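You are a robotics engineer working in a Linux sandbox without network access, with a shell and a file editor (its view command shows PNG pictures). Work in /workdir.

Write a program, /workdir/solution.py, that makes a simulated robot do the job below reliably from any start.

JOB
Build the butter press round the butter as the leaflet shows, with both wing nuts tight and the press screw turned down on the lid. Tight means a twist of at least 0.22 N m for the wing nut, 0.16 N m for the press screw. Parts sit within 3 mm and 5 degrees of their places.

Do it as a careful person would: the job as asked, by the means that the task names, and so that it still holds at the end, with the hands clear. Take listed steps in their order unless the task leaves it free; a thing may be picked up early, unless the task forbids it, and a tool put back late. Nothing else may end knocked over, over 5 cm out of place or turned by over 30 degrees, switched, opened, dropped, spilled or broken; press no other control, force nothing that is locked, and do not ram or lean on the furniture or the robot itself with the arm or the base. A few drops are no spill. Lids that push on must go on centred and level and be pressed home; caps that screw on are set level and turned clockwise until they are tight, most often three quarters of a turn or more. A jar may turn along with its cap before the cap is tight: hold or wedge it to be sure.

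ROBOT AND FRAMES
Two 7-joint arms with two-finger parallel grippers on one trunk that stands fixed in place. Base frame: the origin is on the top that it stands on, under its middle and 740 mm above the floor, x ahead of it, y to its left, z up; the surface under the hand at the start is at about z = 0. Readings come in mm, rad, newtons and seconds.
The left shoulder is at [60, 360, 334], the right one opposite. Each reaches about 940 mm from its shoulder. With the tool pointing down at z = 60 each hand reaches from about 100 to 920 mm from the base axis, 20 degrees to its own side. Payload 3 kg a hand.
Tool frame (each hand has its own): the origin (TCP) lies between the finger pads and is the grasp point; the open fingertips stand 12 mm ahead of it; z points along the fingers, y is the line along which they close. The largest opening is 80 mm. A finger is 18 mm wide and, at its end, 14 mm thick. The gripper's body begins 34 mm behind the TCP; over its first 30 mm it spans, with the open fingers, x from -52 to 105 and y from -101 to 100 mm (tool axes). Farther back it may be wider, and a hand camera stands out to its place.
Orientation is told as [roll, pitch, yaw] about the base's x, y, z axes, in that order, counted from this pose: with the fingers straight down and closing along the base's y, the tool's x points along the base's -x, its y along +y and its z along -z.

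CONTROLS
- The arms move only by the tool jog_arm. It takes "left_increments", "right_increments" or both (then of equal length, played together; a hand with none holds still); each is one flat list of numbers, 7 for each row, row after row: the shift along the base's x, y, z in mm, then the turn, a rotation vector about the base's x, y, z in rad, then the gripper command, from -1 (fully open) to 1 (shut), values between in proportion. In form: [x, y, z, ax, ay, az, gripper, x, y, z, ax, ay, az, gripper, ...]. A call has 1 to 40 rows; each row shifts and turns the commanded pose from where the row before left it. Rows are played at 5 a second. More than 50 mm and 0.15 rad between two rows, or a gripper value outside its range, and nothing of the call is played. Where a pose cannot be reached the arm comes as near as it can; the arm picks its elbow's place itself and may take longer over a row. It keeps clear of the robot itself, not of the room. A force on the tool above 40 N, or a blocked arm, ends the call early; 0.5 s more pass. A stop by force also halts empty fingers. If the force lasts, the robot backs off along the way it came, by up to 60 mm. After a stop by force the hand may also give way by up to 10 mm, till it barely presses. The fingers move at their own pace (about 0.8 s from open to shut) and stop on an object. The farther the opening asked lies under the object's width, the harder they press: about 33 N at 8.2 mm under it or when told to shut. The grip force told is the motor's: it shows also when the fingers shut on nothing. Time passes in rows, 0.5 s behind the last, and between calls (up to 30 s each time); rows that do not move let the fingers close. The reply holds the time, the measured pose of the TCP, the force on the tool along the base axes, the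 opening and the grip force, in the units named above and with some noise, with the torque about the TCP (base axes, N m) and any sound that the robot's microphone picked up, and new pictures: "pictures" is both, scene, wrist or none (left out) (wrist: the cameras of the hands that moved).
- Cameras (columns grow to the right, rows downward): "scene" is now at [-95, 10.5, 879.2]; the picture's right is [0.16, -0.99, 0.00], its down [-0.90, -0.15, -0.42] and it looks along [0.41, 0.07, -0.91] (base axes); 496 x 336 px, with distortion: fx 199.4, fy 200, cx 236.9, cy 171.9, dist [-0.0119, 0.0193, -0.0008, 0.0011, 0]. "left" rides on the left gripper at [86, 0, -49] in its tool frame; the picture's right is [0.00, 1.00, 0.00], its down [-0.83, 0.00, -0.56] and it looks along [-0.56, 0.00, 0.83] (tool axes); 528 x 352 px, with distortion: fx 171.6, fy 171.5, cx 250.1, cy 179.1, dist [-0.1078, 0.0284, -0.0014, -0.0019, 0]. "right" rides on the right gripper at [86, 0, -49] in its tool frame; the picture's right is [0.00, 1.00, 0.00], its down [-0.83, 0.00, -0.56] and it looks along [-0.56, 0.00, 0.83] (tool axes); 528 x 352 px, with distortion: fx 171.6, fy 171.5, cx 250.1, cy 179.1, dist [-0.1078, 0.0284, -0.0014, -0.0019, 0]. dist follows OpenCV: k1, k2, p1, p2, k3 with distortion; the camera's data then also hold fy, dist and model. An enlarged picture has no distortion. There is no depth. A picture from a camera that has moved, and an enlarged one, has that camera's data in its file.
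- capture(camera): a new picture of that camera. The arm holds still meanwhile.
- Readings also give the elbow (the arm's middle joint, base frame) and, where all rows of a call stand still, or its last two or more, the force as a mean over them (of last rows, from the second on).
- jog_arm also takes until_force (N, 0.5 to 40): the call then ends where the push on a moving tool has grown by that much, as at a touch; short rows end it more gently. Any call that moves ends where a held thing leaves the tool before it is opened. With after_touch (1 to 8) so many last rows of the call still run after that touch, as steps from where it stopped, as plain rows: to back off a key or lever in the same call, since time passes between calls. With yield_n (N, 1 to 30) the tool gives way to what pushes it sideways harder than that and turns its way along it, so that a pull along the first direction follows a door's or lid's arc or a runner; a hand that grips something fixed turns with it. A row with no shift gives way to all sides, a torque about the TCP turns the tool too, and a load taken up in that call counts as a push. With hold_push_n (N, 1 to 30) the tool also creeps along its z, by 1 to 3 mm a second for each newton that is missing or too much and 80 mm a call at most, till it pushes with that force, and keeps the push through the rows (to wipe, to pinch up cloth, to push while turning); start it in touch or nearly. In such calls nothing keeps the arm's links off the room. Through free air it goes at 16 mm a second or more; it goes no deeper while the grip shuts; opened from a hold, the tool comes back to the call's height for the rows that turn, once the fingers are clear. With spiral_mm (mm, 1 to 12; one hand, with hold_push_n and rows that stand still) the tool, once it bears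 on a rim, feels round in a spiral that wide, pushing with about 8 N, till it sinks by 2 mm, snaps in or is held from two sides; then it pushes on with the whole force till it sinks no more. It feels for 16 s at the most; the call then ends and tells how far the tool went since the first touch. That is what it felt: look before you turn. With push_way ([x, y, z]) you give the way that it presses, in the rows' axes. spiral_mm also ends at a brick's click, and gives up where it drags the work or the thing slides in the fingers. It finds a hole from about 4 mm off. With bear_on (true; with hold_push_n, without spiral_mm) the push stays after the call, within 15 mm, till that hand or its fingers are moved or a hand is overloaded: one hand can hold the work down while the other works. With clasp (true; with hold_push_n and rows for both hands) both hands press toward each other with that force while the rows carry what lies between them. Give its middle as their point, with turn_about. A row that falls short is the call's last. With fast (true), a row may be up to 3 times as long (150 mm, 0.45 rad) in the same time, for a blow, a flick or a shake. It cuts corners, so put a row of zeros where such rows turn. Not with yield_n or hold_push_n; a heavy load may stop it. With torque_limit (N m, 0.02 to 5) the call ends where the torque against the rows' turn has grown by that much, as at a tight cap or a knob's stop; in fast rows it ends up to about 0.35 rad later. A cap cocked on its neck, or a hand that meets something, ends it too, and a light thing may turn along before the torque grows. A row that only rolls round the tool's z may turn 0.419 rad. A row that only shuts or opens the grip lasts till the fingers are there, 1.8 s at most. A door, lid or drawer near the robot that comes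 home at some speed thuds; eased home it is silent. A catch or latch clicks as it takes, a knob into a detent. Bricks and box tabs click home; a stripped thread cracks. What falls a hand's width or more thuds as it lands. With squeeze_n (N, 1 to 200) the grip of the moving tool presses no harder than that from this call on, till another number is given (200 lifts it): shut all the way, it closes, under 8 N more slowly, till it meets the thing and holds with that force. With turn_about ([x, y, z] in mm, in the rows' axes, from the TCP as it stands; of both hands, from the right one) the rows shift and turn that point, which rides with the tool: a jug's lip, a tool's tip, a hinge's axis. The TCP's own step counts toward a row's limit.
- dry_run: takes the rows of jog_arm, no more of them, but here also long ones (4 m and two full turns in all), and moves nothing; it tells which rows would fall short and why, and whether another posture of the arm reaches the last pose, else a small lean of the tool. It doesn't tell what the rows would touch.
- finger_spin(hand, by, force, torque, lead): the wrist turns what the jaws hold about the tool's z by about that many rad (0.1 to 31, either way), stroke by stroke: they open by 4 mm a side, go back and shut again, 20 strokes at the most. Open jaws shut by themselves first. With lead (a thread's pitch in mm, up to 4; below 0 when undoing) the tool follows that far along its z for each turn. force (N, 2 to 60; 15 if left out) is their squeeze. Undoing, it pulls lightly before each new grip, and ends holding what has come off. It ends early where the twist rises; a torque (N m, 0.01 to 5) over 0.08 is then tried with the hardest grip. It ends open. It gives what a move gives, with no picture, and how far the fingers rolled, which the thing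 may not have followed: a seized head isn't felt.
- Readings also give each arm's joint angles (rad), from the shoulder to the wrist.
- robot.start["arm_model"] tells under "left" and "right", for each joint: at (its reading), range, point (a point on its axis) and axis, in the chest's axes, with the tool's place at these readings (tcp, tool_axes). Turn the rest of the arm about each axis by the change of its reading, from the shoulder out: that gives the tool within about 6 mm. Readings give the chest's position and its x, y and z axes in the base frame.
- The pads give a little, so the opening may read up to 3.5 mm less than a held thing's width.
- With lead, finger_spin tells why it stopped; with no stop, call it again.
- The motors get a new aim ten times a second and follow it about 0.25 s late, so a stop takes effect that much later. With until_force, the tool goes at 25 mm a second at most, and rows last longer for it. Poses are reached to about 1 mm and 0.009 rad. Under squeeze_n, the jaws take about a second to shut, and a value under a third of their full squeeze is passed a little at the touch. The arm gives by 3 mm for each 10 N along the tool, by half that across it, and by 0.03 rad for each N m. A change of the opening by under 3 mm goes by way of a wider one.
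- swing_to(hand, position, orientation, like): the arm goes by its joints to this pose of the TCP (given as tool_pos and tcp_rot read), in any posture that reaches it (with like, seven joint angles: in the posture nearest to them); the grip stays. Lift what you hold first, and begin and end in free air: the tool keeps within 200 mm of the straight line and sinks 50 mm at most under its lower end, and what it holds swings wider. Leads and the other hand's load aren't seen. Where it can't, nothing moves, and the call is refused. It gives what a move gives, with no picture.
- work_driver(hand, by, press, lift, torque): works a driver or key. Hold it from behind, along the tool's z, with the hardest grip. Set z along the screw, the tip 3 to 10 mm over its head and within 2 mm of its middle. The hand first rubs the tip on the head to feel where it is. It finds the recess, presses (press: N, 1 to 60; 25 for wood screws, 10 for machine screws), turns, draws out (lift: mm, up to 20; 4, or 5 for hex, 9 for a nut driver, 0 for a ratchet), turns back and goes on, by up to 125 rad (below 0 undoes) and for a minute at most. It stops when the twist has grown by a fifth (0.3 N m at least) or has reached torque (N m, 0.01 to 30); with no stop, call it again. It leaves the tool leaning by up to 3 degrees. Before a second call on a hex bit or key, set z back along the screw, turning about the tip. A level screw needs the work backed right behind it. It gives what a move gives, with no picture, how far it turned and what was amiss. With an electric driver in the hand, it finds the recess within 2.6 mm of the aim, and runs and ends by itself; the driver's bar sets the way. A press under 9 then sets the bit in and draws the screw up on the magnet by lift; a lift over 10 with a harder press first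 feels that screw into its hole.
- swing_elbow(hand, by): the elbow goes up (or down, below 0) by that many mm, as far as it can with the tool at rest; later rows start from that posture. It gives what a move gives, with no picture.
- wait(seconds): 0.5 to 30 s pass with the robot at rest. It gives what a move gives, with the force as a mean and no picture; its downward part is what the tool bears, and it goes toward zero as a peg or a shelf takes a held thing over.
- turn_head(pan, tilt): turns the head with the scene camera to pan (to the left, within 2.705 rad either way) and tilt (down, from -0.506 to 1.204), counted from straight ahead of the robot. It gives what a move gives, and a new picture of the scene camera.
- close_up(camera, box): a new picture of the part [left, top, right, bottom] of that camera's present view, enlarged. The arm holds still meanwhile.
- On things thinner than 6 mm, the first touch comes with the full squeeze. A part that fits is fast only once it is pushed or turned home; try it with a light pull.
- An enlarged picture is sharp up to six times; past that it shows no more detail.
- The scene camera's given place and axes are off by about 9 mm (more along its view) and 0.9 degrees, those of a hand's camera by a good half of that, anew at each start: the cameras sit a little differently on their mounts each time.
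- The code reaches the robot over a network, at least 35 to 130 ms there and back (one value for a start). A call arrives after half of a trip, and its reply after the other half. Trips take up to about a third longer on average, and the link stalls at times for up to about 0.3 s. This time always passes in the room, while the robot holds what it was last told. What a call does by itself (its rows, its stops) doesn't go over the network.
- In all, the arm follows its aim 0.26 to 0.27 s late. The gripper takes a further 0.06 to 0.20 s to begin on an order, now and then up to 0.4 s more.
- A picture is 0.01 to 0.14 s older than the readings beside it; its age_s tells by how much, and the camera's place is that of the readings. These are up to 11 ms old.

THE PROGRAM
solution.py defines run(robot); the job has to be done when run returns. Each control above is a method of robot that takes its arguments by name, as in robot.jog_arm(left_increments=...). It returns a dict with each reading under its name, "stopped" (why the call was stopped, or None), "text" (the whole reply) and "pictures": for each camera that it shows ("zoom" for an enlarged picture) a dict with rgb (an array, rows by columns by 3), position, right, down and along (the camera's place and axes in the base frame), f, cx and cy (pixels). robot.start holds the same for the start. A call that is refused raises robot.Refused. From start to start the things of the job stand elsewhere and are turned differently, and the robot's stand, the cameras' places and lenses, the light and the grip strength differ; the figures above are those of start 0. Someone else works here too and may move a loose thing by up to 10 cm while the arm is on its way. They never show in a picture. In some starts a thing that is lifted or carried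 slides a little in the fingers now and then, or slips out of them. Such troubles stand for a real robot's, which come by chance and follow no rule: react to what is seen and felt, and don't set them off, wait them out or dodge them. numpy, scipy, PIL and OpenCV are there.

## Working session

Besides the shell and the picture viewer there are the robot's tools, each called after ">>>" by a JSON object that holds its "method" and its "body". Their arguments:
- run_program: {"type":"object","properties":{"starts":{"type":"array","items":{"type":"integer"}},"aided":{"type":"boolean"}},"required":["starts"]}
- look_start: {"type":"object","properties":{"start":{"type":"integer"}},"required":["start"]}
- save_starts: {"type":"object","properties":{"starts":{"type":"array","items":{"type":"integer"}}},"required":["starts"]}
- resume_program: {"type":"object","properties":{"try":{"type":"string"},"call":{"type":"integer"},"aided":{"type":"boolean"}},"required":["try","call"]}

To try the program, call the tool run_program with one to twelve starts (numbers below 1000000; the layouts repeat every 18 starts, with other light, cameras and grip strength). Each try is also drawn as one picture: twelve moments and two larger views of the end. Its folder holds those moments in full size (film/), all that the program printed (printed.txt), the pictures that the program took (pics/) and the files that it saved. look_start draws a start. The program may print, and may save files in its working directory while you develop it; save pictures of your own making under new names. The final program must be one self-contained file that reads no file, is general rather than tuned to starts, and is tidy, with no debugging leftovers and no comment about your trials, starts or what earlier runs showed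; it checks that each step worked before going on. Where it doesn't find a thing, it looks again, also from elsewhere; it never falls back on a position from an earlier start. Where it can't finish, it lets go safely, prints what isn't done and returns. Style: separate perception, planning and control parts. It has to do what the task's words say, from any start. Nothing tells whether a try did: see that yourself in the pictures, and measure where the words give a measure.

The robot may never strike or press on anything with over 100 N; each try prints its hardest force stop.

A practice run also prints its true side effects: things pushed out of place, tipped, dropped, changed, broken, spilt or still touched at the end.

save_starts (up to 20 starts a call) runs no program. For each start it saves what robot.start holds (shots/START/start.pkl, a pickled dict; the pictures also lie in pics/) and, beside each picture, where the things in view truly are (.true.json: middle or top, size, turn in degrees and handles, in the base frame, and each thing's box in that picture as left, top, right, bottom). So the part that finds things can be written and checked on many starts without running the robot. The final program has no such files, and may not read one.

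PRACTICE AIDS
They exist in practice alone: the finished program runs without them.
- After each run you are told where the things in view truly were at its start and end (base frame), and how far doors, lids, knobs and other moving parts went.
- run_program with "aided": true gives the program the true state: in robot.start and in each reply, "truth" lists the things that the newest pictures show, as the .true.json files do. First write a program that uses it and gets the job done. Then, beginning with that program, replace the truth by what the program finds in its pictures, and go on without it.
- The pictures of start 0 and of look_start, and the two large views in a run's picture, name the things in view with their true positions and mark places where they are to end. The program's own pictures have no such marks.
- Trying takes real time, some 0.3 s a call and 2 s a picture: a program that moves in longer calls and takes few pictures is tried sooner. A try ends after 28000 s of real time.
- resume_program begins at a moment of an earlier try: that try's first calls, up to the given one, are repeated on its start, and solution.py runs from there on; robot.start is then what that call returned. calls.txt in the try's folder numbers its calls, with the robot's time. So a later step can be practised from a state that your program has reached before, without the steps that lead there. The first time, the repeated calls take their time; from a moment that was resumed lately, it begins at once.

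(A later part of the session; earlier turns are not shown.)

```bash
cd /workdir && cat src/c_perception.py
```

```text
# ======================================================================================
# Perception
# ======================================================================================

ON_TABLE = np.array([8, 8, 0, 0, 0, 0.15])      # how far a fit may shift and turn a standing thing


class View:
    """An undistorted picture; mount corrects the camera's stated pose."""

    def __init__(self, picture, mount, fingers=()):
        self.image = cv2.GaussianBlur(picture["rgb"].astype(np.float32), (0, 0), 0.8)
        self.focal = picture["f"]
        self.middle = np.array([picture["cx"], picture["cy"]]) - 0.5
        self.stated = shift(*picture["position"])
        axes = np.array([picture["right"], picture["down"], picture["along"]]).T
        self.stated[:3, :3] = Rotation.from_matrix(axes).as_matrix()
        self.mount, self.fingers = mount, list(fingers)

    @property
    def pose(self):
        return self.stated @ self.mount.pose

    @property
    def eye(self):
        return self.pose[:3, 3]

    def project(self, points):
        local = apply(inverse(self.pose), points)
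        return local[..., :2] / local[..., 2:].clip(min=1) * self.focal + self.middle

    def shows(self, points, scene=(), border=4):
        """Which points lie in the picture with nothing in front of them."""
        pixels = self.project(points)
        shown = ((pixels > border) & (pixels < np.array(self.image.shape[1::-1]) - 1 - border)).all(1)
        for things, shrink in (scene, 0.2), (self.fingers, -1.5):
            for thing in things:
                local = inverse(thing.pose)
                shown[shown] = ~thing.shape.blocks(apply(local, self.eye), apply(local, points[shown]), shrink)
        return shown

    def colours(self):
        """Redness, blueness and brightness of each pixel against the mat, which is the least red thing."""
        red, green, blue = np.log(self.image + 8).transpose(2, 0, 1)
        colours = np.dstack([red - green, blue - green, green])
        return colours - np.median(colours[red - green < np.percentile(red - green, 40)], axis=0)


def sample(image, pixels):
    pixels = (pixels if pixels.ndim > 2 else pixels[None]).astype(np.float32)
    return cv2.remap(image, pixels, None, cv2.INTER_LINEAR, borderMode=cv2.BORDER_REPLICATE)


def likeness(colours, colour):
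    return np.exp(-0.5 * (((colours - colour[0]) / colour[1]) ** 2).sum(-1)).astype(np.float32)


class EdgeMatch:
    """The visible edge points of a thing, and the edges that a view shows across each of them."""

    def __init__(self, view, thing, scene, reach):
        self.view, self.thing = view, thing
        points, tangents = thing.shape.edges_from(apply(inverse(thing.pose), view.eye))
        shown = view.shows(apply(thing.pose, points), [thing] + [other for other in scene if other is not thing])
        self.points, self.share = points[shown], shown.mean()
        self.pixels = view.project(apply(thing.pose, self.points))
        along = unit(view.project(apply(thing.pose, self.points + 0.1 * tangents[shown])) - self.pixels)
        self.normals = along[:, ::-1] * [1, -1]
        self.scale = view.focal / max(norm(thing.centre() - view.eye), 70)      # pixels to a mm
        self.blur = np.hypot(0.6, 0.3 * self.scale)
        if len(self.points):
            self._search(along, min(reach * self.scale, 40) + 3 * self.blur + 2)

    def _search(self, along, reach):
        steps = np.arange(-np.ceil(reach), np.ceil(reach) + 0.1, 0.5)
        across = self.pixels[:, None] + steps[:, None] * self.normals[:, None]
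        profile = np.mean([sample(self.view.image, across + k * along[:, None]) for k in (-2, 0, 2)], axis=0)
        slope = np.linalg.norm(profile[:, 2:] - profile[:, :-2], axis=2)
        before, peak, after = slope[:, :-2], slope[:, 1:-1], slope[:, 2:]
        contrast = (peak / (0.035 * profile[:, 2:-2].mean(2) + 2.5)) ** 2
        self.strengths = contrast / (1 + contrast) * ((peak > before) & (peak >= after))
        self.offsets = steps[2:-2] + 0.25 * (before - after) / np.minimum(before - 2 * peak + after, -1e-6)

    def errors(self, spread):
        """For each point the way to its likeliest edge, in pixels, and how well that edge agrees."""
        moved = self.view.project(apply(self.thing.pose, self.points)) - self.pixels
        gaps = self.offsets - (moved * self.normals).sum(1)[:, None]
        agreement = self.strengths * np.exp(-0.5 * (gaps / spread) ** 2)
        best = np.arange(len(gaps)), agreement.argmax(1)
        return gaps[best], agreement[best]

    def jacobian(self, frame):
        """How the points move across their edges when they are shifted and turned in a frame."""
        points, camera = apply(self.thing.pose, self.points), self.view.pose
        local = apply(inverse(camera), points)
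        depthwise = -(self.normals * local[:, :2]).sum(1) / local[:, 2]
        pull = np.c_[self.normals, depthwise] * (self.view.focal / local[:, 2:]) @ camera[:3, :3].T
        return np.c_[pull @ frame[:3, :3], np.cross(points - frame[:3, 3], pull) @ frame[:3, :3]]


def match_edges(views, things, scene, reach):
    matches = [EdgeMatch(view, thing, scene, reach) for view in views for thing in things]
    return [match for match in matches if len(match.points) >= 8]


def agreement(views, thing, scene):
    """How well the views show the thing's edges where its pose puts them, from 0 to 1."""
    matches = match_edges(views, [thing], scene, 0)
    return float(np.concatenate([m.errors(1.3 * m.blur)[1] for m in matches]).mean()) if matches else 0.0


def fit(views, things, loose, scene, reach=4.0, pivot=shift()):
    """Lays the things' edges on those in the views by changing the poses in loose.

    loose maps things and camera mounts to the shifts and turns that they are allowed about
    the pivot, a frame in their own axes. reach is how far, in mm, the edges may be off.
    """
    slots = {item: slice(6 * k, 6 * k + 6) for k, item in enumerate(loose)}
    stiffness = 1 / np.concatenate(list(loose.values())).clip(min=1e-6) ** 2
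    change = np.zeros(len(stiffness))
    for off in np.geomspace(reach, 0.2, 3 + int(reach > 3) + int(reach > 8)):
        matches = match_edges(views, things, scene, 1.5 * off)
        for narrowing in 0.9, 0.7, 0.5, 0.4:
            normal, pull = np.diag(stiffness), -stiffness * change
            for match in matches:
                spread = np.hypot(1.3 * match.blur, narrowing * off * match.scale)
                gaps, weights = match.errors(spread)
                rows = np.zeros((len(gaps), len(change)))
                if match.thing in slots:
                    rows[:, slots[match.thing]] = match.jacobian(match.thing.pose @ pivot)
                if match.view.mount in slots:
                    rows[:, slots[match.view.mount]] = -match.jacobian(match.view.pose @ pivot)
                weighted = rows.T * weights / (2 * spread) ** 2
                normal, pull = normal + weighted @ rows, pull + weighted @ gaps
            step = np.linalg.solve(normal, pull)
            change += step
            for item, slot in slots.items():
                item.pose = item.pose @ pivot @ advance(shift(), step[slot]) @ inverse(pivot)


class PlanView:
    """A view redrawn as seen from straight above, one map for each height, to search things in."""

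    CELL, DIRECTIONS = 2.0, 12
    REGION = (0, 740), (-620, 700)

    def __init__(self, view):
        self.view, self.colours, self.maps = view, view.colours(), {}
        cells = np.stack(np.meshgrid(*(np.arange(*ends, 10.0) for ends in self.REGION), [0.0]), -1).reshape(-1, 3)
        cells = cells[view.shows(cells), :2]
        axes = [np.arange(low, high, self.CELL) for low, high in zip(cells.min(0) - 10, cells.max(0) + 10)]
        self.grid = np.stack(np.meshgrid(*axes, indexing="ij"), -1)
        self.free = None
        self.claim([])

    def claim(self, things, margin=-1.5):
        """Leaves only those pixels free that neither the fingers nor these things cover."""
        self.free = np.pad(np.ones(np.subtract(self.colours.shape[:2], 4), np.float32), 2)
        for thing in things + self.view.fingers:
            for low, high in thing.shape.hull_boxes():
                corners = apply(thing.pose, list(itertools.product(*zip(low - margin, high + margin))))
                cv2.fillConvexPoly(self.free, cv2.convexHull(self.view.project(corners).round().astype(np.int32)), 0)

    def redraw(self, image, height):
        return sample(image, self.view.project(np.dstack([self.grid, np.full(self.grid.shape[:2], height)])))

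    def colour_map(self, colour, height):
        return self.redraw(likeness(self.colours, colour) * self.free, height)

    def edge_maps(self, height):
        """For each direction, how surely an edge that runs that way passes through each cell."""
        if height not in self.maps:
            image = self.redraw(np.log(self.view.image + 20), height)
            x, y = (cv2.Sobel(image, cv2.CV_32F, *order) / 8 for order in ((0, 1), (1, 0)))
            xx, xy, yy = (x * x).sum(2), (x * y).sum(2), (y * y).sum(2)
            ways = np.linspace(0, 2 * np.pi, self.DIRECTIONS, endpoint=False, dtype=np.float32)[:, None, None]
            along = (xx + yy) / 2 + (xx - yy) / 2 * np.cos(ways) + xy * np.sin(ways)
            self.maps[height] = (xx + yy - along) / (xx + yy + 5 * along + 0.04 ** 2)
        return self.maps[height]

    def gather(self, maps, layers, cells, points):
        """For each cell the mean over points, counted from that cell, each read from its layer of maps."""
        strides = [maps.shape[2], 1]
        offsets = layers * maps[0].size + np.round(points[:, :2] / self.CELL).astype(int) @ strides
        return maps.take(offsets[:, None] + cells @ strides, mode="clip").mean(0)

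    def guesses(self, kind, count):
        """The likeliest poses of a standing thing of this kind, by its upper edges and its colours."""
        shape = kind.shape
        upper = (np.abs(shape.tangents[:, 2]) < 0.8) & ~shape.blocks(1e5 * UP, shape.points)
        upper &= shape.points[:, 2] > min(height for *_, height in kind.patches) - 3
        chosen = np.flatnonzero(upper)[::max(1, upper.sum() // 50)]
        points, slants = shape.points[chosen], np.arctan2(shape.tangents[chosen, 1], shape.tangents[chosen, 0])
        heights, levels = np.unique(kind.foot + 2 * np.round(points[:, 2] / 2), return_inverse=True)
        edges = np.concatenate([self.edge_maps(height) for height in heights])
        tints = np.array([self.colour_map(colour, kind.foot + height) for colour, *_, height in kind.patches])
        spots = np.array([(x, y, k) for k, (_, xs, ys, _) in enumerate(kind.patches) for x in xs for y in ys])
        cells = np.argwhere(cv2.blur(tints.max(0), (15, 15)) > 0.04)
        best, best_yaw = np.zeros((2, *self.grid.shape[:2]), np.float32)
        steps = int(kind.period * np.hypot(*points[:, :2].T).max() / 3.5) + 1
        for yaw in np.linspace(0, min(kind.period, np.pi), steps, endpoint=False):
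            tint = self.gather(tints, spots[:, 2], cells, apply(turn(z=yaw), spots))
            likely = cells[tint > 0.15]
            ways = np.round((slants + yaw) / np.pi * self.DIRECTIONS).astype(int) % self.DIRECTIONS
            score = self.gather(edges, levels * self.DIRECTIONS + ways, likely, apply(turn(z=yaw), points))
            score *= tint[tint > 0.15] ** 0.4
            better = score > best[tuple(likely.T)]
            best[tuple(likely[better].T)], best_yaw[tuple(likely[better].T)] = score[better], yaw
        peaks = map(tuple, np.argwhere((best == cv2.dilate(best, np.ones((7, 7)))) & (best > 0.2)))
        peaks = sorted(peaks, key=lambda cell: -best[cell])[:count]
        return [shift(*self.grid[cell], kind.foot) @ turn(z=best_yaw[cell]) for cell in peaks]

    def tint(self, thing):
        """How well the thing's spots have their colours, from 0 to 1."""
        values = []
        for colour, xs, ys, height in thing.kind.patches:
            pixels = self.view.project(apply(thing.pose, list(itertools.product(xs, ys, [height]))))
            values.append(np.mean(likeness(sample(self.colours, pixels), colour) * sample(self.free, pixels)))
        return float(np.prod(values) ** (1 / len(values)))

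    def outlines(self, mask, least):
        """The table points of each patch of a mask that has at least so many square mm."""
        count, labels = cv2.connectedComponents(cv2.morphologyEx(mask.astype(np.uint8), cv2.MORPH_OPEN, np.ones((2, 2))))
        patches = (self.grid[labels == label] for label in range(1, count))
        return [patch for patch in patches if len(patch) * self.CELL ** 2 > least]

    def leaflets(self):
        """The white sheets that lean away from the robot, found by their edges on the table."""
        found = []
        for patch in self.outlines(self.colour_map(WHITE, 0) > 0.25, 2000):
            ys, first = np.unique(patch[:, 1], return_index=True)
            xs = patch[first, 0]
            slants = np.linspace(-0.4, 0.4, 81)
            gaps = xs - slants[:, None] * ys
            fronts = np.percentile(gaps, 25, axis=1)
            on_edge = np.abs(gaps - fronts[:, None]) < 3
            k = on_edge.sum(1).argmax()
            low, high = ys[on_edge[k]][[0, -1]]
            if on_edge[k].sum() * self.CELL > 130 and xs.min() > 300:
                middle = (low + high) / 2
                pose = shift(fronts[k] + slants[k] * middle - 3, middle) @ turn(z=-slants[k]) @ turn(y=LEAFLET_LEAN)
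                found.append(Thing("leaflet", Shape().solid((0, 60), span((high - low) / 2 + 2), (0, 300)), pose))
        return found

    def clutter(self, known):
        """Whatever is neither mat nor a known thing, as boxes to keep clear of."""
        self.claim(known, margin=8)
        redness, blueness, brightness = self.colours.transpose(2, 0, 1)
        foreign = redness + 0.15 * brightness.clip(-0.3, 0.5) > 0.14
        found = []
        for patch in self.outlines(self.redraw(foreign * self.free, 0) > 0.5, 500):
            middle, size, degrees = cv2.minAreaRect(patch.astype(np.float32))
            shape = Shape().solid(span(size[0] / 2), span(size[1] / 2), (0, CLUTTER_HEIGHT))
            found.append(Thing("clutter", shape, shift(*middle) @ turn(z=np.radians(degrees))))
        return found


def best_fit(views, thing, scene, play, starts, pivot=shift()):
    """Fits the thing from several starting poses, keeps the best, and tells how well it agrees."""
    trials, others = [thing.at(pose) for pose in starts], [other for other in scene if other is not thing]
    for trial in trials:
        fit(views, [trial], {trial: play}, others, pivot=pivot)
    scores = [agreement(views, trial, others) for trial in trials]
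    thing.pose = trials[int(np.argmax(scores))].pose
    return max(scores)


def settle(views, thing, scene, reach=0):
    """Fits a standing thing that may be so far off, both ways round if they differ."""
    steps = np.arange(-reach, reach + 1, 5)
    starts = [thing.pose @ shift(x, y) @ turn(z=yaw) for x in steps for y in steps
              for yaw in ([0, np.pi] if thing.kind.period > np.pi else [0])]
    return best_fit(views, thing, scene, ON_TABLE * [1, 1, 1, 1, 1, thing.kind.period > 0], starts)


def overlaps(thing, scene):
    """Whether the thing's middle lies within another part of the kit, other than its holder."""
    for other in scene:
        if other.kind and other.name != thing.kind.holder:
            middle, corners = apply(inverse(other.pose), thing.centre()), other.shape.corners()
            if (middle > corners.min(0) - 3).all() and (middle < corners.max(0) + 3).all():
                return True
    return False


def rate(plan, thing, scene):
    """Fits the thing to a plan's view, and tells how surely it stands there."""
    shown = plan.view.shows(apply(thing.pose, thing.shape.points)).mean()
    if shown < 0.6 or plan.tint(thing) < 0.05:
        return 0.0
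    return settle([plan.view], thing, scene) * plan.tint(thing) ** 0.3 * shown


def still_there(plans, thing, scene):
    others = [other for other in scene if other is not thing and other.kind]
    trials = [(plan, thing.at(thing.pose)) for plan in plans]
    score, trial = max(((rate(plan, trial, others), trial) for plan, trial in trials), key=lambda pair: pair[0])
    note('  still', score, trial)  # DEBUG
    thing.pose = trial.pose
    return score > 0.5


def detect(plans, name, scene, least=0.45):
    """A thing of this kind that is not in the scene yet, or None. Its holder is searched first."""
    kind = KINDS[name]
    holders = [thing for thing in scene if thing.name == kind.holder]
    sockets = [holder.pose @ turn(z=yaw) @ shift(*socket, kind.foot)
               for holder in holders for yaw in (0, np.pi) for socket in kind.sockets]
    for plan in plans:
        plan.claim([thing for thing in scene if thing not in holders])
    for anywhere, least in (False, 0.3), (True, least):
        rated = []
        for plan in plans:
            for pose in plan.guesses(kind, 3) if anywhere else sockets:
                thing = Thing(name, kind.shape, pose, kind)
                rated.append((rate(plan, thing, scene), thing))
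        rated = [(score, thing) for score, thing in rated if not overlaps(thing, scene)]
        score, thing = max(rated, key=lambda pair: pair[0], default=(0, None))
        note('detect', name, anywhere, sorted([r[0] for r in rated])[::-1][:4])  # DEBUG
        if score > least:
            return thing
    return None
```

```bash
cd /workdir && cat src/d_planning.py
```

```text
# ======================================================================================
# Planning
# ======================================================================================

READY_HEIGHT = 330.0    # an empty hand swings from place to place at this height
LOOK_HEIGHT = 70.0      # the hand looks at a part from this far above its grasp
HOVER_HEIGHT = 9.0      # and at the seat with the part this far above all that it could touch
RELEASE_GAP = 7.0       # how much wider than a part the fingers open to let it go
EASY, FAIR, DESPERATE = 6, 12, 25       # costs of plans
ROW = 40.0, 0.13        # the longest shift and turn of one row
WORK_AREA = (100, 600), (-420, 540)     # where parts may be set down
MOULD = Shape().solid(span(80), span(50), (TOP, RIM + 20))
TRUNK = Thing("trunk", Shape().cylinder(0, 0, 40, (0, 900))
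              .cylinder(60, 360, 52, (0, 420)).cylinder(60, -360, 52, (0, 420)))
ARM_FEET = Thing("feet", Shape().solid((-100, 140), (260, 460), (0, 60)).solid((-100, 140), (-460, -260), (0, 60)))


@dataclass(eq=False)
class Grip:
    """A way to hold a part, or to press on it with the fingertips in order to slide it."""
    width: float            # its thickness between the pads
    floor: float            # the height on it down to which the fingertips may reach
    depth: float            # how far it must rise from where it stands, and the fingers over it
    headings: tuple         # of the hand; at zero the fingers close along the part's y
    offsets: tuple = (0,)
    tilts: tuple = (0,)
    gap: float = 16         # how much wider than the part the fingers open to take it
    squeeze: float = 200
    slides: bool = False

    @property
    def opening(self):
        return self.width + self.gap

    def grasps(self):
        """Tool poses in the part's frame, each with a cost that favours the upright and central ones."""
        for yaw, offset, tilt in itertools.product(self.headings, self.offsets, self.tilts):
            height = self.floor + 12 * np.cos(tilt) + 9.5 * np.sin(tilt)
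            yield abs(offset - 8 * tilt) / 12 + 3 * tilt, turn(z=yaw) @ shift(offset, 0, height) @ turn(y=tilt) @ DOWN

    def upright_grasps(self):
        cheapest = min(cost for cost, _ in self.grasps())
        return [grasp for cost, grasp in self.grasps() if cost < cheapest + 0.01][:4]


@dataclass(eq=False)
class Step:
    """One step of the leaflet: where its parts go on the board, and how they are handled."""
    name: str
    seats: list
    entry: float            # how far over its seat the part comes clear
    grip: Grip
    aside: tuple = None     # the grips for moving it to a handier spot first
    push: float = 12
    lead_in: float = None   # how far over its seat it meets what guides it, if that is less than entry
    thread: float = 0       # how far over its seat a threaded part comes to rest when it is set on
    torque: float = 0       # and what it is tightened to

    def __post_init__(self):
        self.lead_in = self.lead_in or self.entry
        self.aside = (self.grip,) if self.aside is None else self.aside

    def goals(self, press, seats):
        """The poses in which the part fills one of the seats."""
        period = np.pi / 4 if self.thread else KINDS[self.name].period
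        return [press.pose @ seat @ turn(z=yaw) for seat in seats for yaw in np.arange(0, 6.2, period)]


ALONG, ACROSS, AROUND = (0, np.pi), span(np.pi / 2), tuple(np.arange(12) * np.pi / 6)
TILTS = 0, 0.15, 0.3, 0.45, 0.6, 0.75
BAR_GRIP = Grip(34, 8.5, 18, ALONG, range(-75, 76, 15), (0, 0.25, 0.5), gap=11)
STEPS = {step.name: step for step in [
    Step("plate", [shift(z=TOP - 6)], 6, Grip(53, 8.5, 15, ALONG, (-20, -10, 0, 10, 20), TILTS[:5]), push=8,
         aside=(Grip(0, 18, 12, tuple(np.arange(24) * np.pi / 12), (0, 12), TILTS + (0.85,), slides=True),)),
    Step("butter", [shift(z=TOP + 12)], 2, Grip(48, 14, 30, ALONG, (-20, -10, 0, 10), TILTS[:5], squeeze=14),
         aside=(Grip(48, 14, 30, ALONG, (-10, 0, 10, 20, 30), TILTS + (0.85,), squeeze=14),), push=3),
    Step("side", [shift(0, -34.5, TOP - 10), shift(0, 34.5, TOP - 10) @ turn(z=np.pi)], 64,
         Grip(14, 64.5, 18, ALONG, (0,), TILTS[:4]), lead_in=10),
    Step("end", [shift(x, 0, TOP) for x in span(56.5)], 64, Grip(13, 54.5, 22, ACROSS, (0, 5, 10, 15, 20), TILTS[2:5])),
    Step("clamp", [shift(x, 0, RIM - 29) for x in span(70.5)], 29,
         Grip(13, 29.8, 12, ACROSS, (15, 20, 25, 30, 35), TILTS[:5]),
         aside=(Grip(13, 28, 14, ACROSS, (-20, 0, 20), TILTS),)),
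    Step("lid", [shift(z=RIM - 12)], 14, Grip(24, 16, 22, AROUND, (0,), TILTS[:4]), push=6,
         aside=(Grip(24, 16, 22, AROUND, (0,), TILTS),)),
    Step("crossbar", [shift(z=SHOULDER)], 32, BAR_GRIP, aside=(Grip(30, 20, 12, ACROSS, slides=True), BAR_GRIP)),
    Step("nut", [shift(x, 0, SHOULDER + 20) for x in span(POST)], 12, Grip(17, 1.5, 25, ALONG),
         aside=(Grip(17, 1.5, 25, ALONG, (0,), TILTS + (0.85,)), Grip(41, 4, 22, ACROSS, (0,), TILTS + (0.85,))),
         push=4, thread=7.5, torque=0.36),
    Step("screw", [shift(z=RIM + 22)], 36, Grip(40.5, 53, 22, AROUND[::3]), aside=(), push=4, thread=20, torque=0.27),
]}


def raised(pose, height):
    return shift(z=height) @ pose


def camera_over(target, distance, yaw, pitch, camera):
    """The tool pose from which a hand's camera, whose pose in the tool is given, looks at a point."""
    pose = turn(z=yaw) @ turn(y=pitch) @ DOWN
    return shift(*(target - apply(pose @ camera, [0, 0, distance]))) @ pose


def hand_heading(tool):
    return float(np.arctan2(-tool[0, 1], tool[1, 1]))


def path(start, end, extra_turns=0, row=ROW, eased=True):
    """Row by row from one tool pose to another; the heading changes the short way, plus whole turns."""
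    spin = wrap(hand_heading(end) - hand_heading(start)) + 2 * np.pi * extra_turns
    tip = rotation_vector(inverse(turn(z=spin) @ start) @ end)
    way = end[:3, 3] - start[:3, 3]
    length = max(norm(way) / row[0], (np.hypot(spin, norm(tip)) + abs(tip[2])) / row[1], 1e-3)
    shares = np.linspace(0, 1, int(np.ceil(length * (1.57 if eased else 1))) + 1)[1:]
    poses = []
    for share in (1 - np.cos(np.pi * shares)) / 2 if eased else shares:
        poses.append(turn(z=share * spin) @ start @ turn(*share * tip))
        poses[-1][:3, 3] = start[:3, 3] + share * way
    return poses


def stroke(start, axis, angle, drop=0.0, row=0.13):
    """Row by row a turn about an upright axis through a point, sinking evenly by drop."""
    shares = np.linspace(0, 1, int(np.ceil(abs(angle) / row)) + 1)[1:]
    return [shift(*axis) @ shift(z=-share * drop) @ turn(z=share * angle) @ shift(*-axis) @ start for share in shares]


class Obstacles:
    """Things as oriented boxes, to measure how far something keeps from them."""

    def __init__(self, things):
        self.kit = [thing for thing in things if thing is not TRUNK]
        boxes = [thing.shape.hull_boxes() for thing in things]
        self.centres = np.vstack([apply(thing.pose, box.mean(1)) for thing, box in zip(things, boxes)])
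        self.halves = np.vstack([(box[:, 1] - box[:, 0]) / 2 for box in boxes])
        self.axes = np.vstack([[thing.pose[:3, :3].T] * len(box) for thing, box in zip(things, boxes)])

    def clearance(self, shape, pose):
        """A lower bound on the gap, by separating axes; below zero they overlap."""
        boxes, own = shape.hull_boxes(), pose[:3, :3].T
        crossed = np.cross(own[None, :, None], self.axes[:, None]).reshape(-1, 9, 3)
        ways = unit(np.concatenate([np.broadcast_to(own, self.axes.shape), self.axes, crossed], axis=1))
        apart = np.abs(ways @ apply(pose, boxes.mean(1)).T - ways @ self.centres[:, :, None])
        apart -= np.abs(ways @ own.T) @ (boxes[:, 1] - boxes[:, 0]).T / 2
        apart -= np.abs(ways @ self.axes.transpose(0, 2, 1)) @ self.halves[:, :, None]
        return float(np.where(np.abs(ways).sum(2, keepdims=True) > 0.5, apart, -np.inf).max(1).min())


def is_clear(poses, loads, obstacles, gap=14):
    """loads are the shapes that move with the tool, each with its pose in the tool's frame."""
    return all(obstacles.clearance(shape, pose @ place) > gap for pose in poses for shape, place in loads)


@dataclass
class Route:
    """Tool poses row by row, the joint angles at their end, and the least room that the joints had."""
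    poses: list
    joints: np.ndarray
    room: float = np.inf


class Arm:
    """The kinematics of one arm."""

    ROOM = 0.1          # how far, in rad, moves should keep from the joints' ends
    STRETCHED = 0.55    # joint 4 when the arm is as good as straight
    WRIST = 210, 88     # from the TCP back to the last link, and from there across to the wrist
    FOLDED = 240        # the wrist keeps this far from the shoulder where it has the choice

    def __init__(self, model, chest):
        self.zero, self.limits = np.array(model["at"]), np.array(model["range"], float)
        self.limits[3, 0] = self.STRETCHED
        self.points, self.axes = np.array(model["point"]) + chest, unit(np.array(model["axis"]))
        self.tool = shift(*np.add(model["tcp"], chest))
        self.tool[:3, :3] = Rotation.from_matrix(np.transpose(model["tool_axes"])).as_matrix()
        self.descents = {}

    def chain(self, joints):
        """The tool's pose, and a point and the direction of each joint's axis."""
        links = np.tile(np.eye(4), (7, 1, 1))
        links[:, :3, :3] = Rotation.from_rotvec(self.axes * (joints - self.zero)[:, None]).as_matrix()
        links[:, :3, 3] = self.points - np.einsum("kij,kj->ki", links[:, :3, :3], self.points)
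        links = np.array(list(itertools.accumulate(links, np.matmul)))
        points = np.einsum("kij,kj->ki", links[:, :3, :3], self.points) + links[:, :3, 3]
        return links[-1] @ self.tool, points, np.einsum("kij,kj->ki", links[:, :3, :3], self.axes)

    def forward(self, joints):
        """The tool's pose, and its Jacobian."""
        pose, points, axes = self.chain(joints)
        return pose, np.hstack([np.cross(axes, pose[:3, 3] - points), axes]).T

    def forearm(self, joints):
        """The pose at the wrist whose y is the axis of joint 6 and whose z points along the forearm."""
        _, points, axes = self.chain(joints)
        pose, along = shift(*points[5]), axes[4] * np.sign(axes[4] @ (points[5] - points[3]))
        pose[:3, :3] = np.transpose([np.cross(axes[5], along), axes[5], along])
        return pose

    def follow(self, route, poses):
        """The route carried on through these poses with the least joint motion; joints rest at their ends."""
        joints, room, weights = route.joints, route.room, np.array([1, 1, 1, 300, 300, 300])
        for target in poses + poses[-1:]:
            pose, jacobian = self.forward(joints)
            jacobian, error = jacobian * weights[:, None], difference(pose, target) * weights
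            step, free = np.zeros(7), np.ones(7, bool)
            for _ in range(2):
                part = jacobian * free
                wish = joints + step + part.T @ np.linalg.solve(part @ part.T + 25 * np.eye(6), error - jacobian @ step)
                step, free = wish.clip(*self.limits.T) - joints, wish == wish.clip(*self.limits.T)
                if free.all():
                    break
            joints = joints + step
            room = min(room, (np.abs(self.limits.T - joints).min(0) * [1, 1, 1, 2, 1, 1, 0.6]).min())
            if norm(error - jacobian @ step) > 3 or np.abs(step).max() > 0.6:
                return Route(route.poses + poses, joints, -1)
        return Route(route.poses + poses, joints, room)

    def posture(self, pose):
        """A route that consists of this pose alone, reached with the elbow straight up."""
        way = pose[:3, 3] - self.points[0]
        joints = np.array([self.axes[0, 2] * np.arctan2(way[1], way[0]), 0, 0, 1.9, 0, 1.2, 0])
        spin = np.sign(self.axes[6, 2]) * (hand_heading(pose) - hand_heading(self.forward(joints)[0]))
        joints[6] = self.limits[6].mean() + wrap(spin - self.limits[6].mean())
        route = self.follow(Route([], joints), path(self.forward(joints)[0], pose, row=(70, 0.3), eased=False))
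        return Route([pose], route.joints, route.room)

    def fold(self, pose):
        """How far the wrist is from the shoulder."""
        way = apply(inverse(pose), self.points[0]) + [0, 0, self.WRIST[0]]
        return np.hypot(way[2], np.hypot(*way[:2]) - self.WRIST[1])

    def outward(self, pose, least=FOLDED):
        """The pose moved away from the shoulder, if need be, till the arm need not fold too much."""
        for _ in range(8):
            lack = least - self.fold(pose)
            if lack < 0.3:
                break
            pose = shift(*lack * unit((pose[:3, 3] - self.points[0]) * [1, 1, 0])) @ pose
        return pose

    def leg(self, start, end, extra_turns=0):
        """A path that bends round the shoulder where the straight one would come too near it."""
        least, poses = min(self.FOLDED, self.fold(start), self.fold(end)), [start]
        for pose in path(start, end, extra_turns):
            bent = self.outward(pose, least)
            too_far = norm(bent[:3, 3] - poses[-1][:3, 3]) > ROW[0] + 5
            poses += path(poses[-1], bent, eased=False) if too_far else [bent]
        return poses[1:]

    def through(self, route, waypoints):
        """The route carried on through waypoints, turning whichever way round the wrist can."""
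        for end in waypoints:
            start = route.poses[-1]
            if route.room < 0 or np.allclose(start, end, atol=1e-4):
                continue
            options = [self.follow(route, self.leg(start, end))]
            wrist = options[0].joints[6] - self.limits[6].mean()
            if abs(wrist) > np.ptp(self.limits[6]) / 2 - 3 * self.ROOM:
                options.append(self.follow(route, self.leg(start, end, -np.sign(wrist * self.axes[6, 2]))))
            route = max(options, key=lambda option: option.room)
        return route

    def over(self, pose, height):
        return self.outward(raised(pose, height - pose[2, 3]))

    def ready(self, pose):
        """High above a pose, but well in front of the trunk and the shoulders."""
        return self.over(shift(max(380 - pose[0, 3], 0)) @ pose, READY_HEIGHT)

    def round_shoulder(self, start, end):
        """The stops that divide a wide swing round the shoulder into short ones."""
        shoulder = self.points[0] * [1, 1, 0]
        first, last = (np.arctan2(pose[1, 3] - shoulder[1], pose[0, 3] - shoulder[0]) for pose in (start, end))
        ways = np.linspace(first, last, int(abs(last - first) / 1.3) + 2)[1:-1]
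        return [shift(*shoulder) @ turn(z=way) @ shift(480, 0, 420) @ DOWN for way in ways]

    def way_down(self, pose, depth):
        """Waypoints from the ready pose: above all things, where the hand looks, and plumb down to the pose."""
        look = self.outward(raised(pose, max(LOOK_HEIGHT, depth)))
        return [self.over(pose, max(look[2, 3], 210)), look, raised(pose, depth), pose]

    def leeway(self, pose, depth):
        """A quick test: by how much the pose is neither too near the shoulder nor too far from it."""
        return min(735 - self.fold(pose), self.fold(raised(pose, depth)) - 195)

    def descent(self, pose, depth):
        key = (pose.round(3) + 0).tobytes(), depth
        if key not in self.descents:
            self.descents[key] = (self.through(self.posture(self.ready(pose)), self.way_down(pose, depth))
                                  if self.leeway(pose, depth) > 0 else Route([pose], self.zero, -1))
        return self.descents[key]

    def reluctance(self, pose):
        """A cost that leaves each side of the table to its own arm, and keeps the hand from the other's foot."""
        outline = apply(pose, HAND_OUTLINE)[:, :2]
        gap = np.linalg.norm(outline - self.points[0, :2] * [1, -1], axis=1).min()
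        return -pose[1, 3] / self.points[0, 1] + (max(160 - gap, 0) / 15) ** 2

    def transit(self, route, end, loads, obstacles):
        """The route carried on to a pose: up, across at a clear height, and down. Also its waypoints."""
        start = route.poses[-1]
        lowest = max(start[2, 3], end[2, 3])
        for by_middle in False, True:
            levels = (level for level in np.arange(lowest, max(lowest, 340) + 1, 20)
                      if is_clear(self.crossing(start, end, level, by_middle, row=(50, 0.6)), loads, obstacles))
            for level in itertools.islice(levels, 3):
                over = self.crossing(start, end, level, by_middle, row=(np.inf, np.inf))
                climb = self.through(route, over[:1])
                across = self.through(climb, over[1:])
                whole = self.through(across, [end])
                stretches = ((whole.poses[len(route.poses):len(climb.poses)], 1),
                             (whole.poses[len(climb.poses):len(across.poses):2], 10),
                             (whole.poses[len(across.poses):], 1))
                if whole.room >= 0 and all(is_clear(poses, loads, obstacles, gap) for poses, gap in stretches):
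                    return whole, over + [end]
        return None, []

    def crossing(self, start, end, level, by_middle, row):
        """Poses on a level way from above one pose to above another; the hand may turn over the table's middle."""
        over = [self.over(start, level), self.over(end, level)]
        if by_middle:
            over[1:1] = [shift(400, 0, level) @ shift(*-pose[:3, 3]) @ pose for pose in over]
        return over[:1] + [pose for a, b in zip(over, over[1:]) for pose in path(a, b, row=row, eased=False)]


@dataclass(eq=False)
class Plan:
    """Which hand takes which part how, and to which pose."""
    cost: float
    hand: "Hand"
    part: Thing
    grip: Grip
    grasp: np.ndarray       # the tool in the part's frame
    goal: np.ndarray        # the part in the base frame
    step: Step = None       # None if the part only goes aside
    route: Route = None     # from the ready pose to the goal
    held: np.ndarray = None     # once it is taken: the part in the tool's frame
    origin: np.ndarray = None   # and where it stood

    @property
    def hover(self):
        """How far over its goal the part is brought."""
        return HOVER_HEIGHT + (self.step.entry if self.step else 0)

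    def slide(self):
        """Row by row the fingertips draw the part to its goal, while the hand comes halfway upright."""
        tilt, edge = lean(self.grasp), shift(*FINGER_EDGE)
        poses = path(self.part.pose, self.goal, row=(5, 0.05), eased=False)
        return [pose @ self.grasp @ edge @ turn(y=-share * tilt / 2) @ inverse(edge)
                for pose, share in zip(poses, np.linspace(0, 1, len(poses)))]

    def loads(self, held):
        return [(hand_shape(self.grip.width), shift()), (self.part.shape, held)]


def crowding(tool, opening, obstacles):
    """What it costs that the hand comes near other things in this pose."""
    body = obstacles.clearance(HAND_BODY, tool)
    fingers = obstacles.clearance(finger_shape(opening), tool) if body > 2.5 else 0
    return np.inf if fingers < 0.3 else (max(13 - body, 0) / 4) ** 2 + max(1.5 - fingers, 0) / 2


def plan_route(plan, obstacles):
    """The whole way of a plan from the ready pose to the part's goal, or None."""
    arm, grip, pick, place = plan.hand.arm, plan.grip, plan.part.pose @ plan.grasp, plan.goal @ plan.grasp
    route, empty = arm.descent(pick, grip.depth), [(hand_shape(grip.opening), shift())]
    if route.room < 0:
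        return None
    if grip.slides:
        way = plan.slide()[::-3][::-1]
        if not (is_clear(way[::-1], empty, obstacles, gap=6) and
                is_clear(path(plan.part.pose, plan.goal, row=(10, 0.1)), [(plan.part.shape, shift())], obstacles, gap=2)):
            return None
        whole = arm.follow(route, way)
    else:
        arrival = arm.descent(place, plan.hover)
        if arrival.room >= 0 and plan.step and plan.step.thread:
            arrival = arm.follow(arrival, stroke(place, plan.goal[:3, 3], -np.pi - 0.3, row=0.4))
        if arrival.room < 0:
            return None
        whole = arm.through(route, [raised(pick, grip.depth)])
        whole = arm.transit(whole, raised(place, plan.hover), plan.loads(inverse(plan.grasp)), obstacles)[0]
        whole = whole and arm.through(whole, [place])
    if not whole or whole.room < 0 or not is_clear(route.poses[::2], empty, obstacles, gap=-0.5):
        return None
    forearms = [arm.forearm(route.joints), arm.forearm(whole.joints)]
    return whole if is_clear(forearms, [(FOREARM, shift())], Obstacles(obstacles.kit), gap=4) else None


def plan_moves(grip, parts, goals, hands, scene, step=None, dearest=25):
    """Ways to bring one of the parts to one of the goals, which come with costs; the best first.

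    The costly tests are put off till a plan is the cheapest one left.
    """
    def rate_goal(plan):
        tool = plan.slide()[-1] if grip.slides else plan.goal @ plan.grasp
        return crowding(tool, grip.width + RELEASE_GAP, obstacles[plan.part])

    def rate_route(plan):
        plan.route = plan_route(plan, obstacles[plan.part])
        if not plan.route:
            return np.inf
        return 4 * max(1 - plan.route.room / Arm.ROOM, 0) + max(len(plan.route.poses) - 70, 0) / 40

    queue, obstacles = [], {part: Obstacles([thing for thing in scene if thing is not part]) for part in parts}
    for part, hand, (cost, grasp) in itertools.product(parts, hands, grip.grasps()):
        pick = part.pose @ grasp
        if hand.arm.leeway(pick, grip.depth) > 0:
            cost += hand.arm.reluctance(pick) + crowding(pick, grip.opening, obstacles[part])
            for extra, goal in goals if cost < dearest else []:
                total = cost + extra + abs(wrap(heading(goal) - heading(part.pose))) / 6
                plan = Plan(total, hand, part, grip, grasp, goal, step)
                queue.append((total, len(queue), plan, [rate_route, rate_goal]))
    heapq.heapify(queue)
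    while queue and queue[0][0] < dearest:
        _, number, plan, tests = heapq.heappop(queue)
        if tests:
            plan.cost += tests.pop()(plan)
            heapq.heappush(queue, (plan.cost, number, plan, tests))
        else:
            yield plan


def plan_fittings(step, parts, goals, hands, scene, dearest):
    return plan_moves(step.grip, parts, [(0, goal) for goal in goals], hands, scene, step, dearest)


def awkwardness(grip, pose, hands, obstacles):
    """A quick estimate of what it costs to take a part that stands in this pose with an upright hand."""
    costs = []
    for grasp in grip.upright_grasps:
        tool = pose @ grasp
        cost = min(hand.arm.reluctance(tool) + (max(70 - hand.arm.leeway(tool, grip.depth), 0) / 20) ** 2 for hand in hands)
        costs.append(cost + crowding(tool, grip.opening + 2, obstacles) if cost < FAIR else np.inf)
    return min(costs)


def handy_spots(step, part, hands, scene, slid, count=60):
    """Poses on the table, each with a cost, where the part stands free and is easier to take."""
    obstacles, spots = Obstacles(scene), []
    (x, y), (low, high) = part.pose[:2, 3], np.array(WORK_AREA).T
    if slid:
        places = itertools.product(x + np.arange(-30, 31) * 4, y + np.arange(-7, 8) * 20, [0])
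    else:
        places = itertools.product(*(np.arange(*ends, 24) for ends in WORK_AREA), np.array([0, -1, 1, -4, 4, -8, 8]) * 0.2)
    for *place, yaw in places:
        pose = shift(*place) @ turn(z=heading(part.pose) + yaw)
        corners = apply(pose, part.shape.corners())[:, :2]
        if (corners > low).all() and (corners < high).all() and norm(np.subtract(place, (x, y))) < 420:
            gap = obstacles.clearance(part.shape, pose)
            if gap > 3:
                cost = awkwardness(step.grip, pose, hands, obstacles) + max(20 - gap, 0) / 8
                spots.append((cost + norm(np.subtract(place, (x, y))) / 80, pose))
    chosen, dearest = [], min(awkwardness(step.grip, part.pose, hands, obstacles) + 2, FAIR)
    for cost, pose in sorted(spots, key=lambda pair: pair[0]):
        if cost < dearest and len(chosen) < count and all(norm((pose - other) @ [40, 0, 0, 1]) > 25 for _, other in chosen):
            chosen.append((cost, pose))
    return chosen


def plan_detours(step, part, goals, hands, scene, later=()):
    """Ways to move a part aside to where a hand can take it on to a goal, also with the later things about.

    A part that must not touch the table is set down askew on its seat instead.
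    """
    future, plans, served = [thing for thing in scene if thing is not part] + list(later), [], {}
    for slid, grips in itertools.groupby(step.aside, key=lambda grip: grip.slides):
        spots = ([(abs(yaw) + abs(x) / 25, goal @ shift(x) @ turn(z=yaw)) for goal in goals
                  for x in (-25, 0, 25) for yaw in (-0.8, -0.55, 0, 0.55, 0.8)] if step.name == "butter"
                 else handy_spots(step, part, hands, future, slid))
        plans += [plan_moves(grip, [part], spots, hands, scene, dearest=DESPERATE) for grip in grips]
    for plan in heapq.merge(*plans, key=lambda plan: plan.cost):
        if id(plan.goal) not in served:
            moved = part.at(plan.goal)
            served[id(plan.goal)] = next(plan_fittings(step, [moved], goals, hands, future + [moved], FAIR), None)
        if served[id(plan.goal)]:
            yield plan
```

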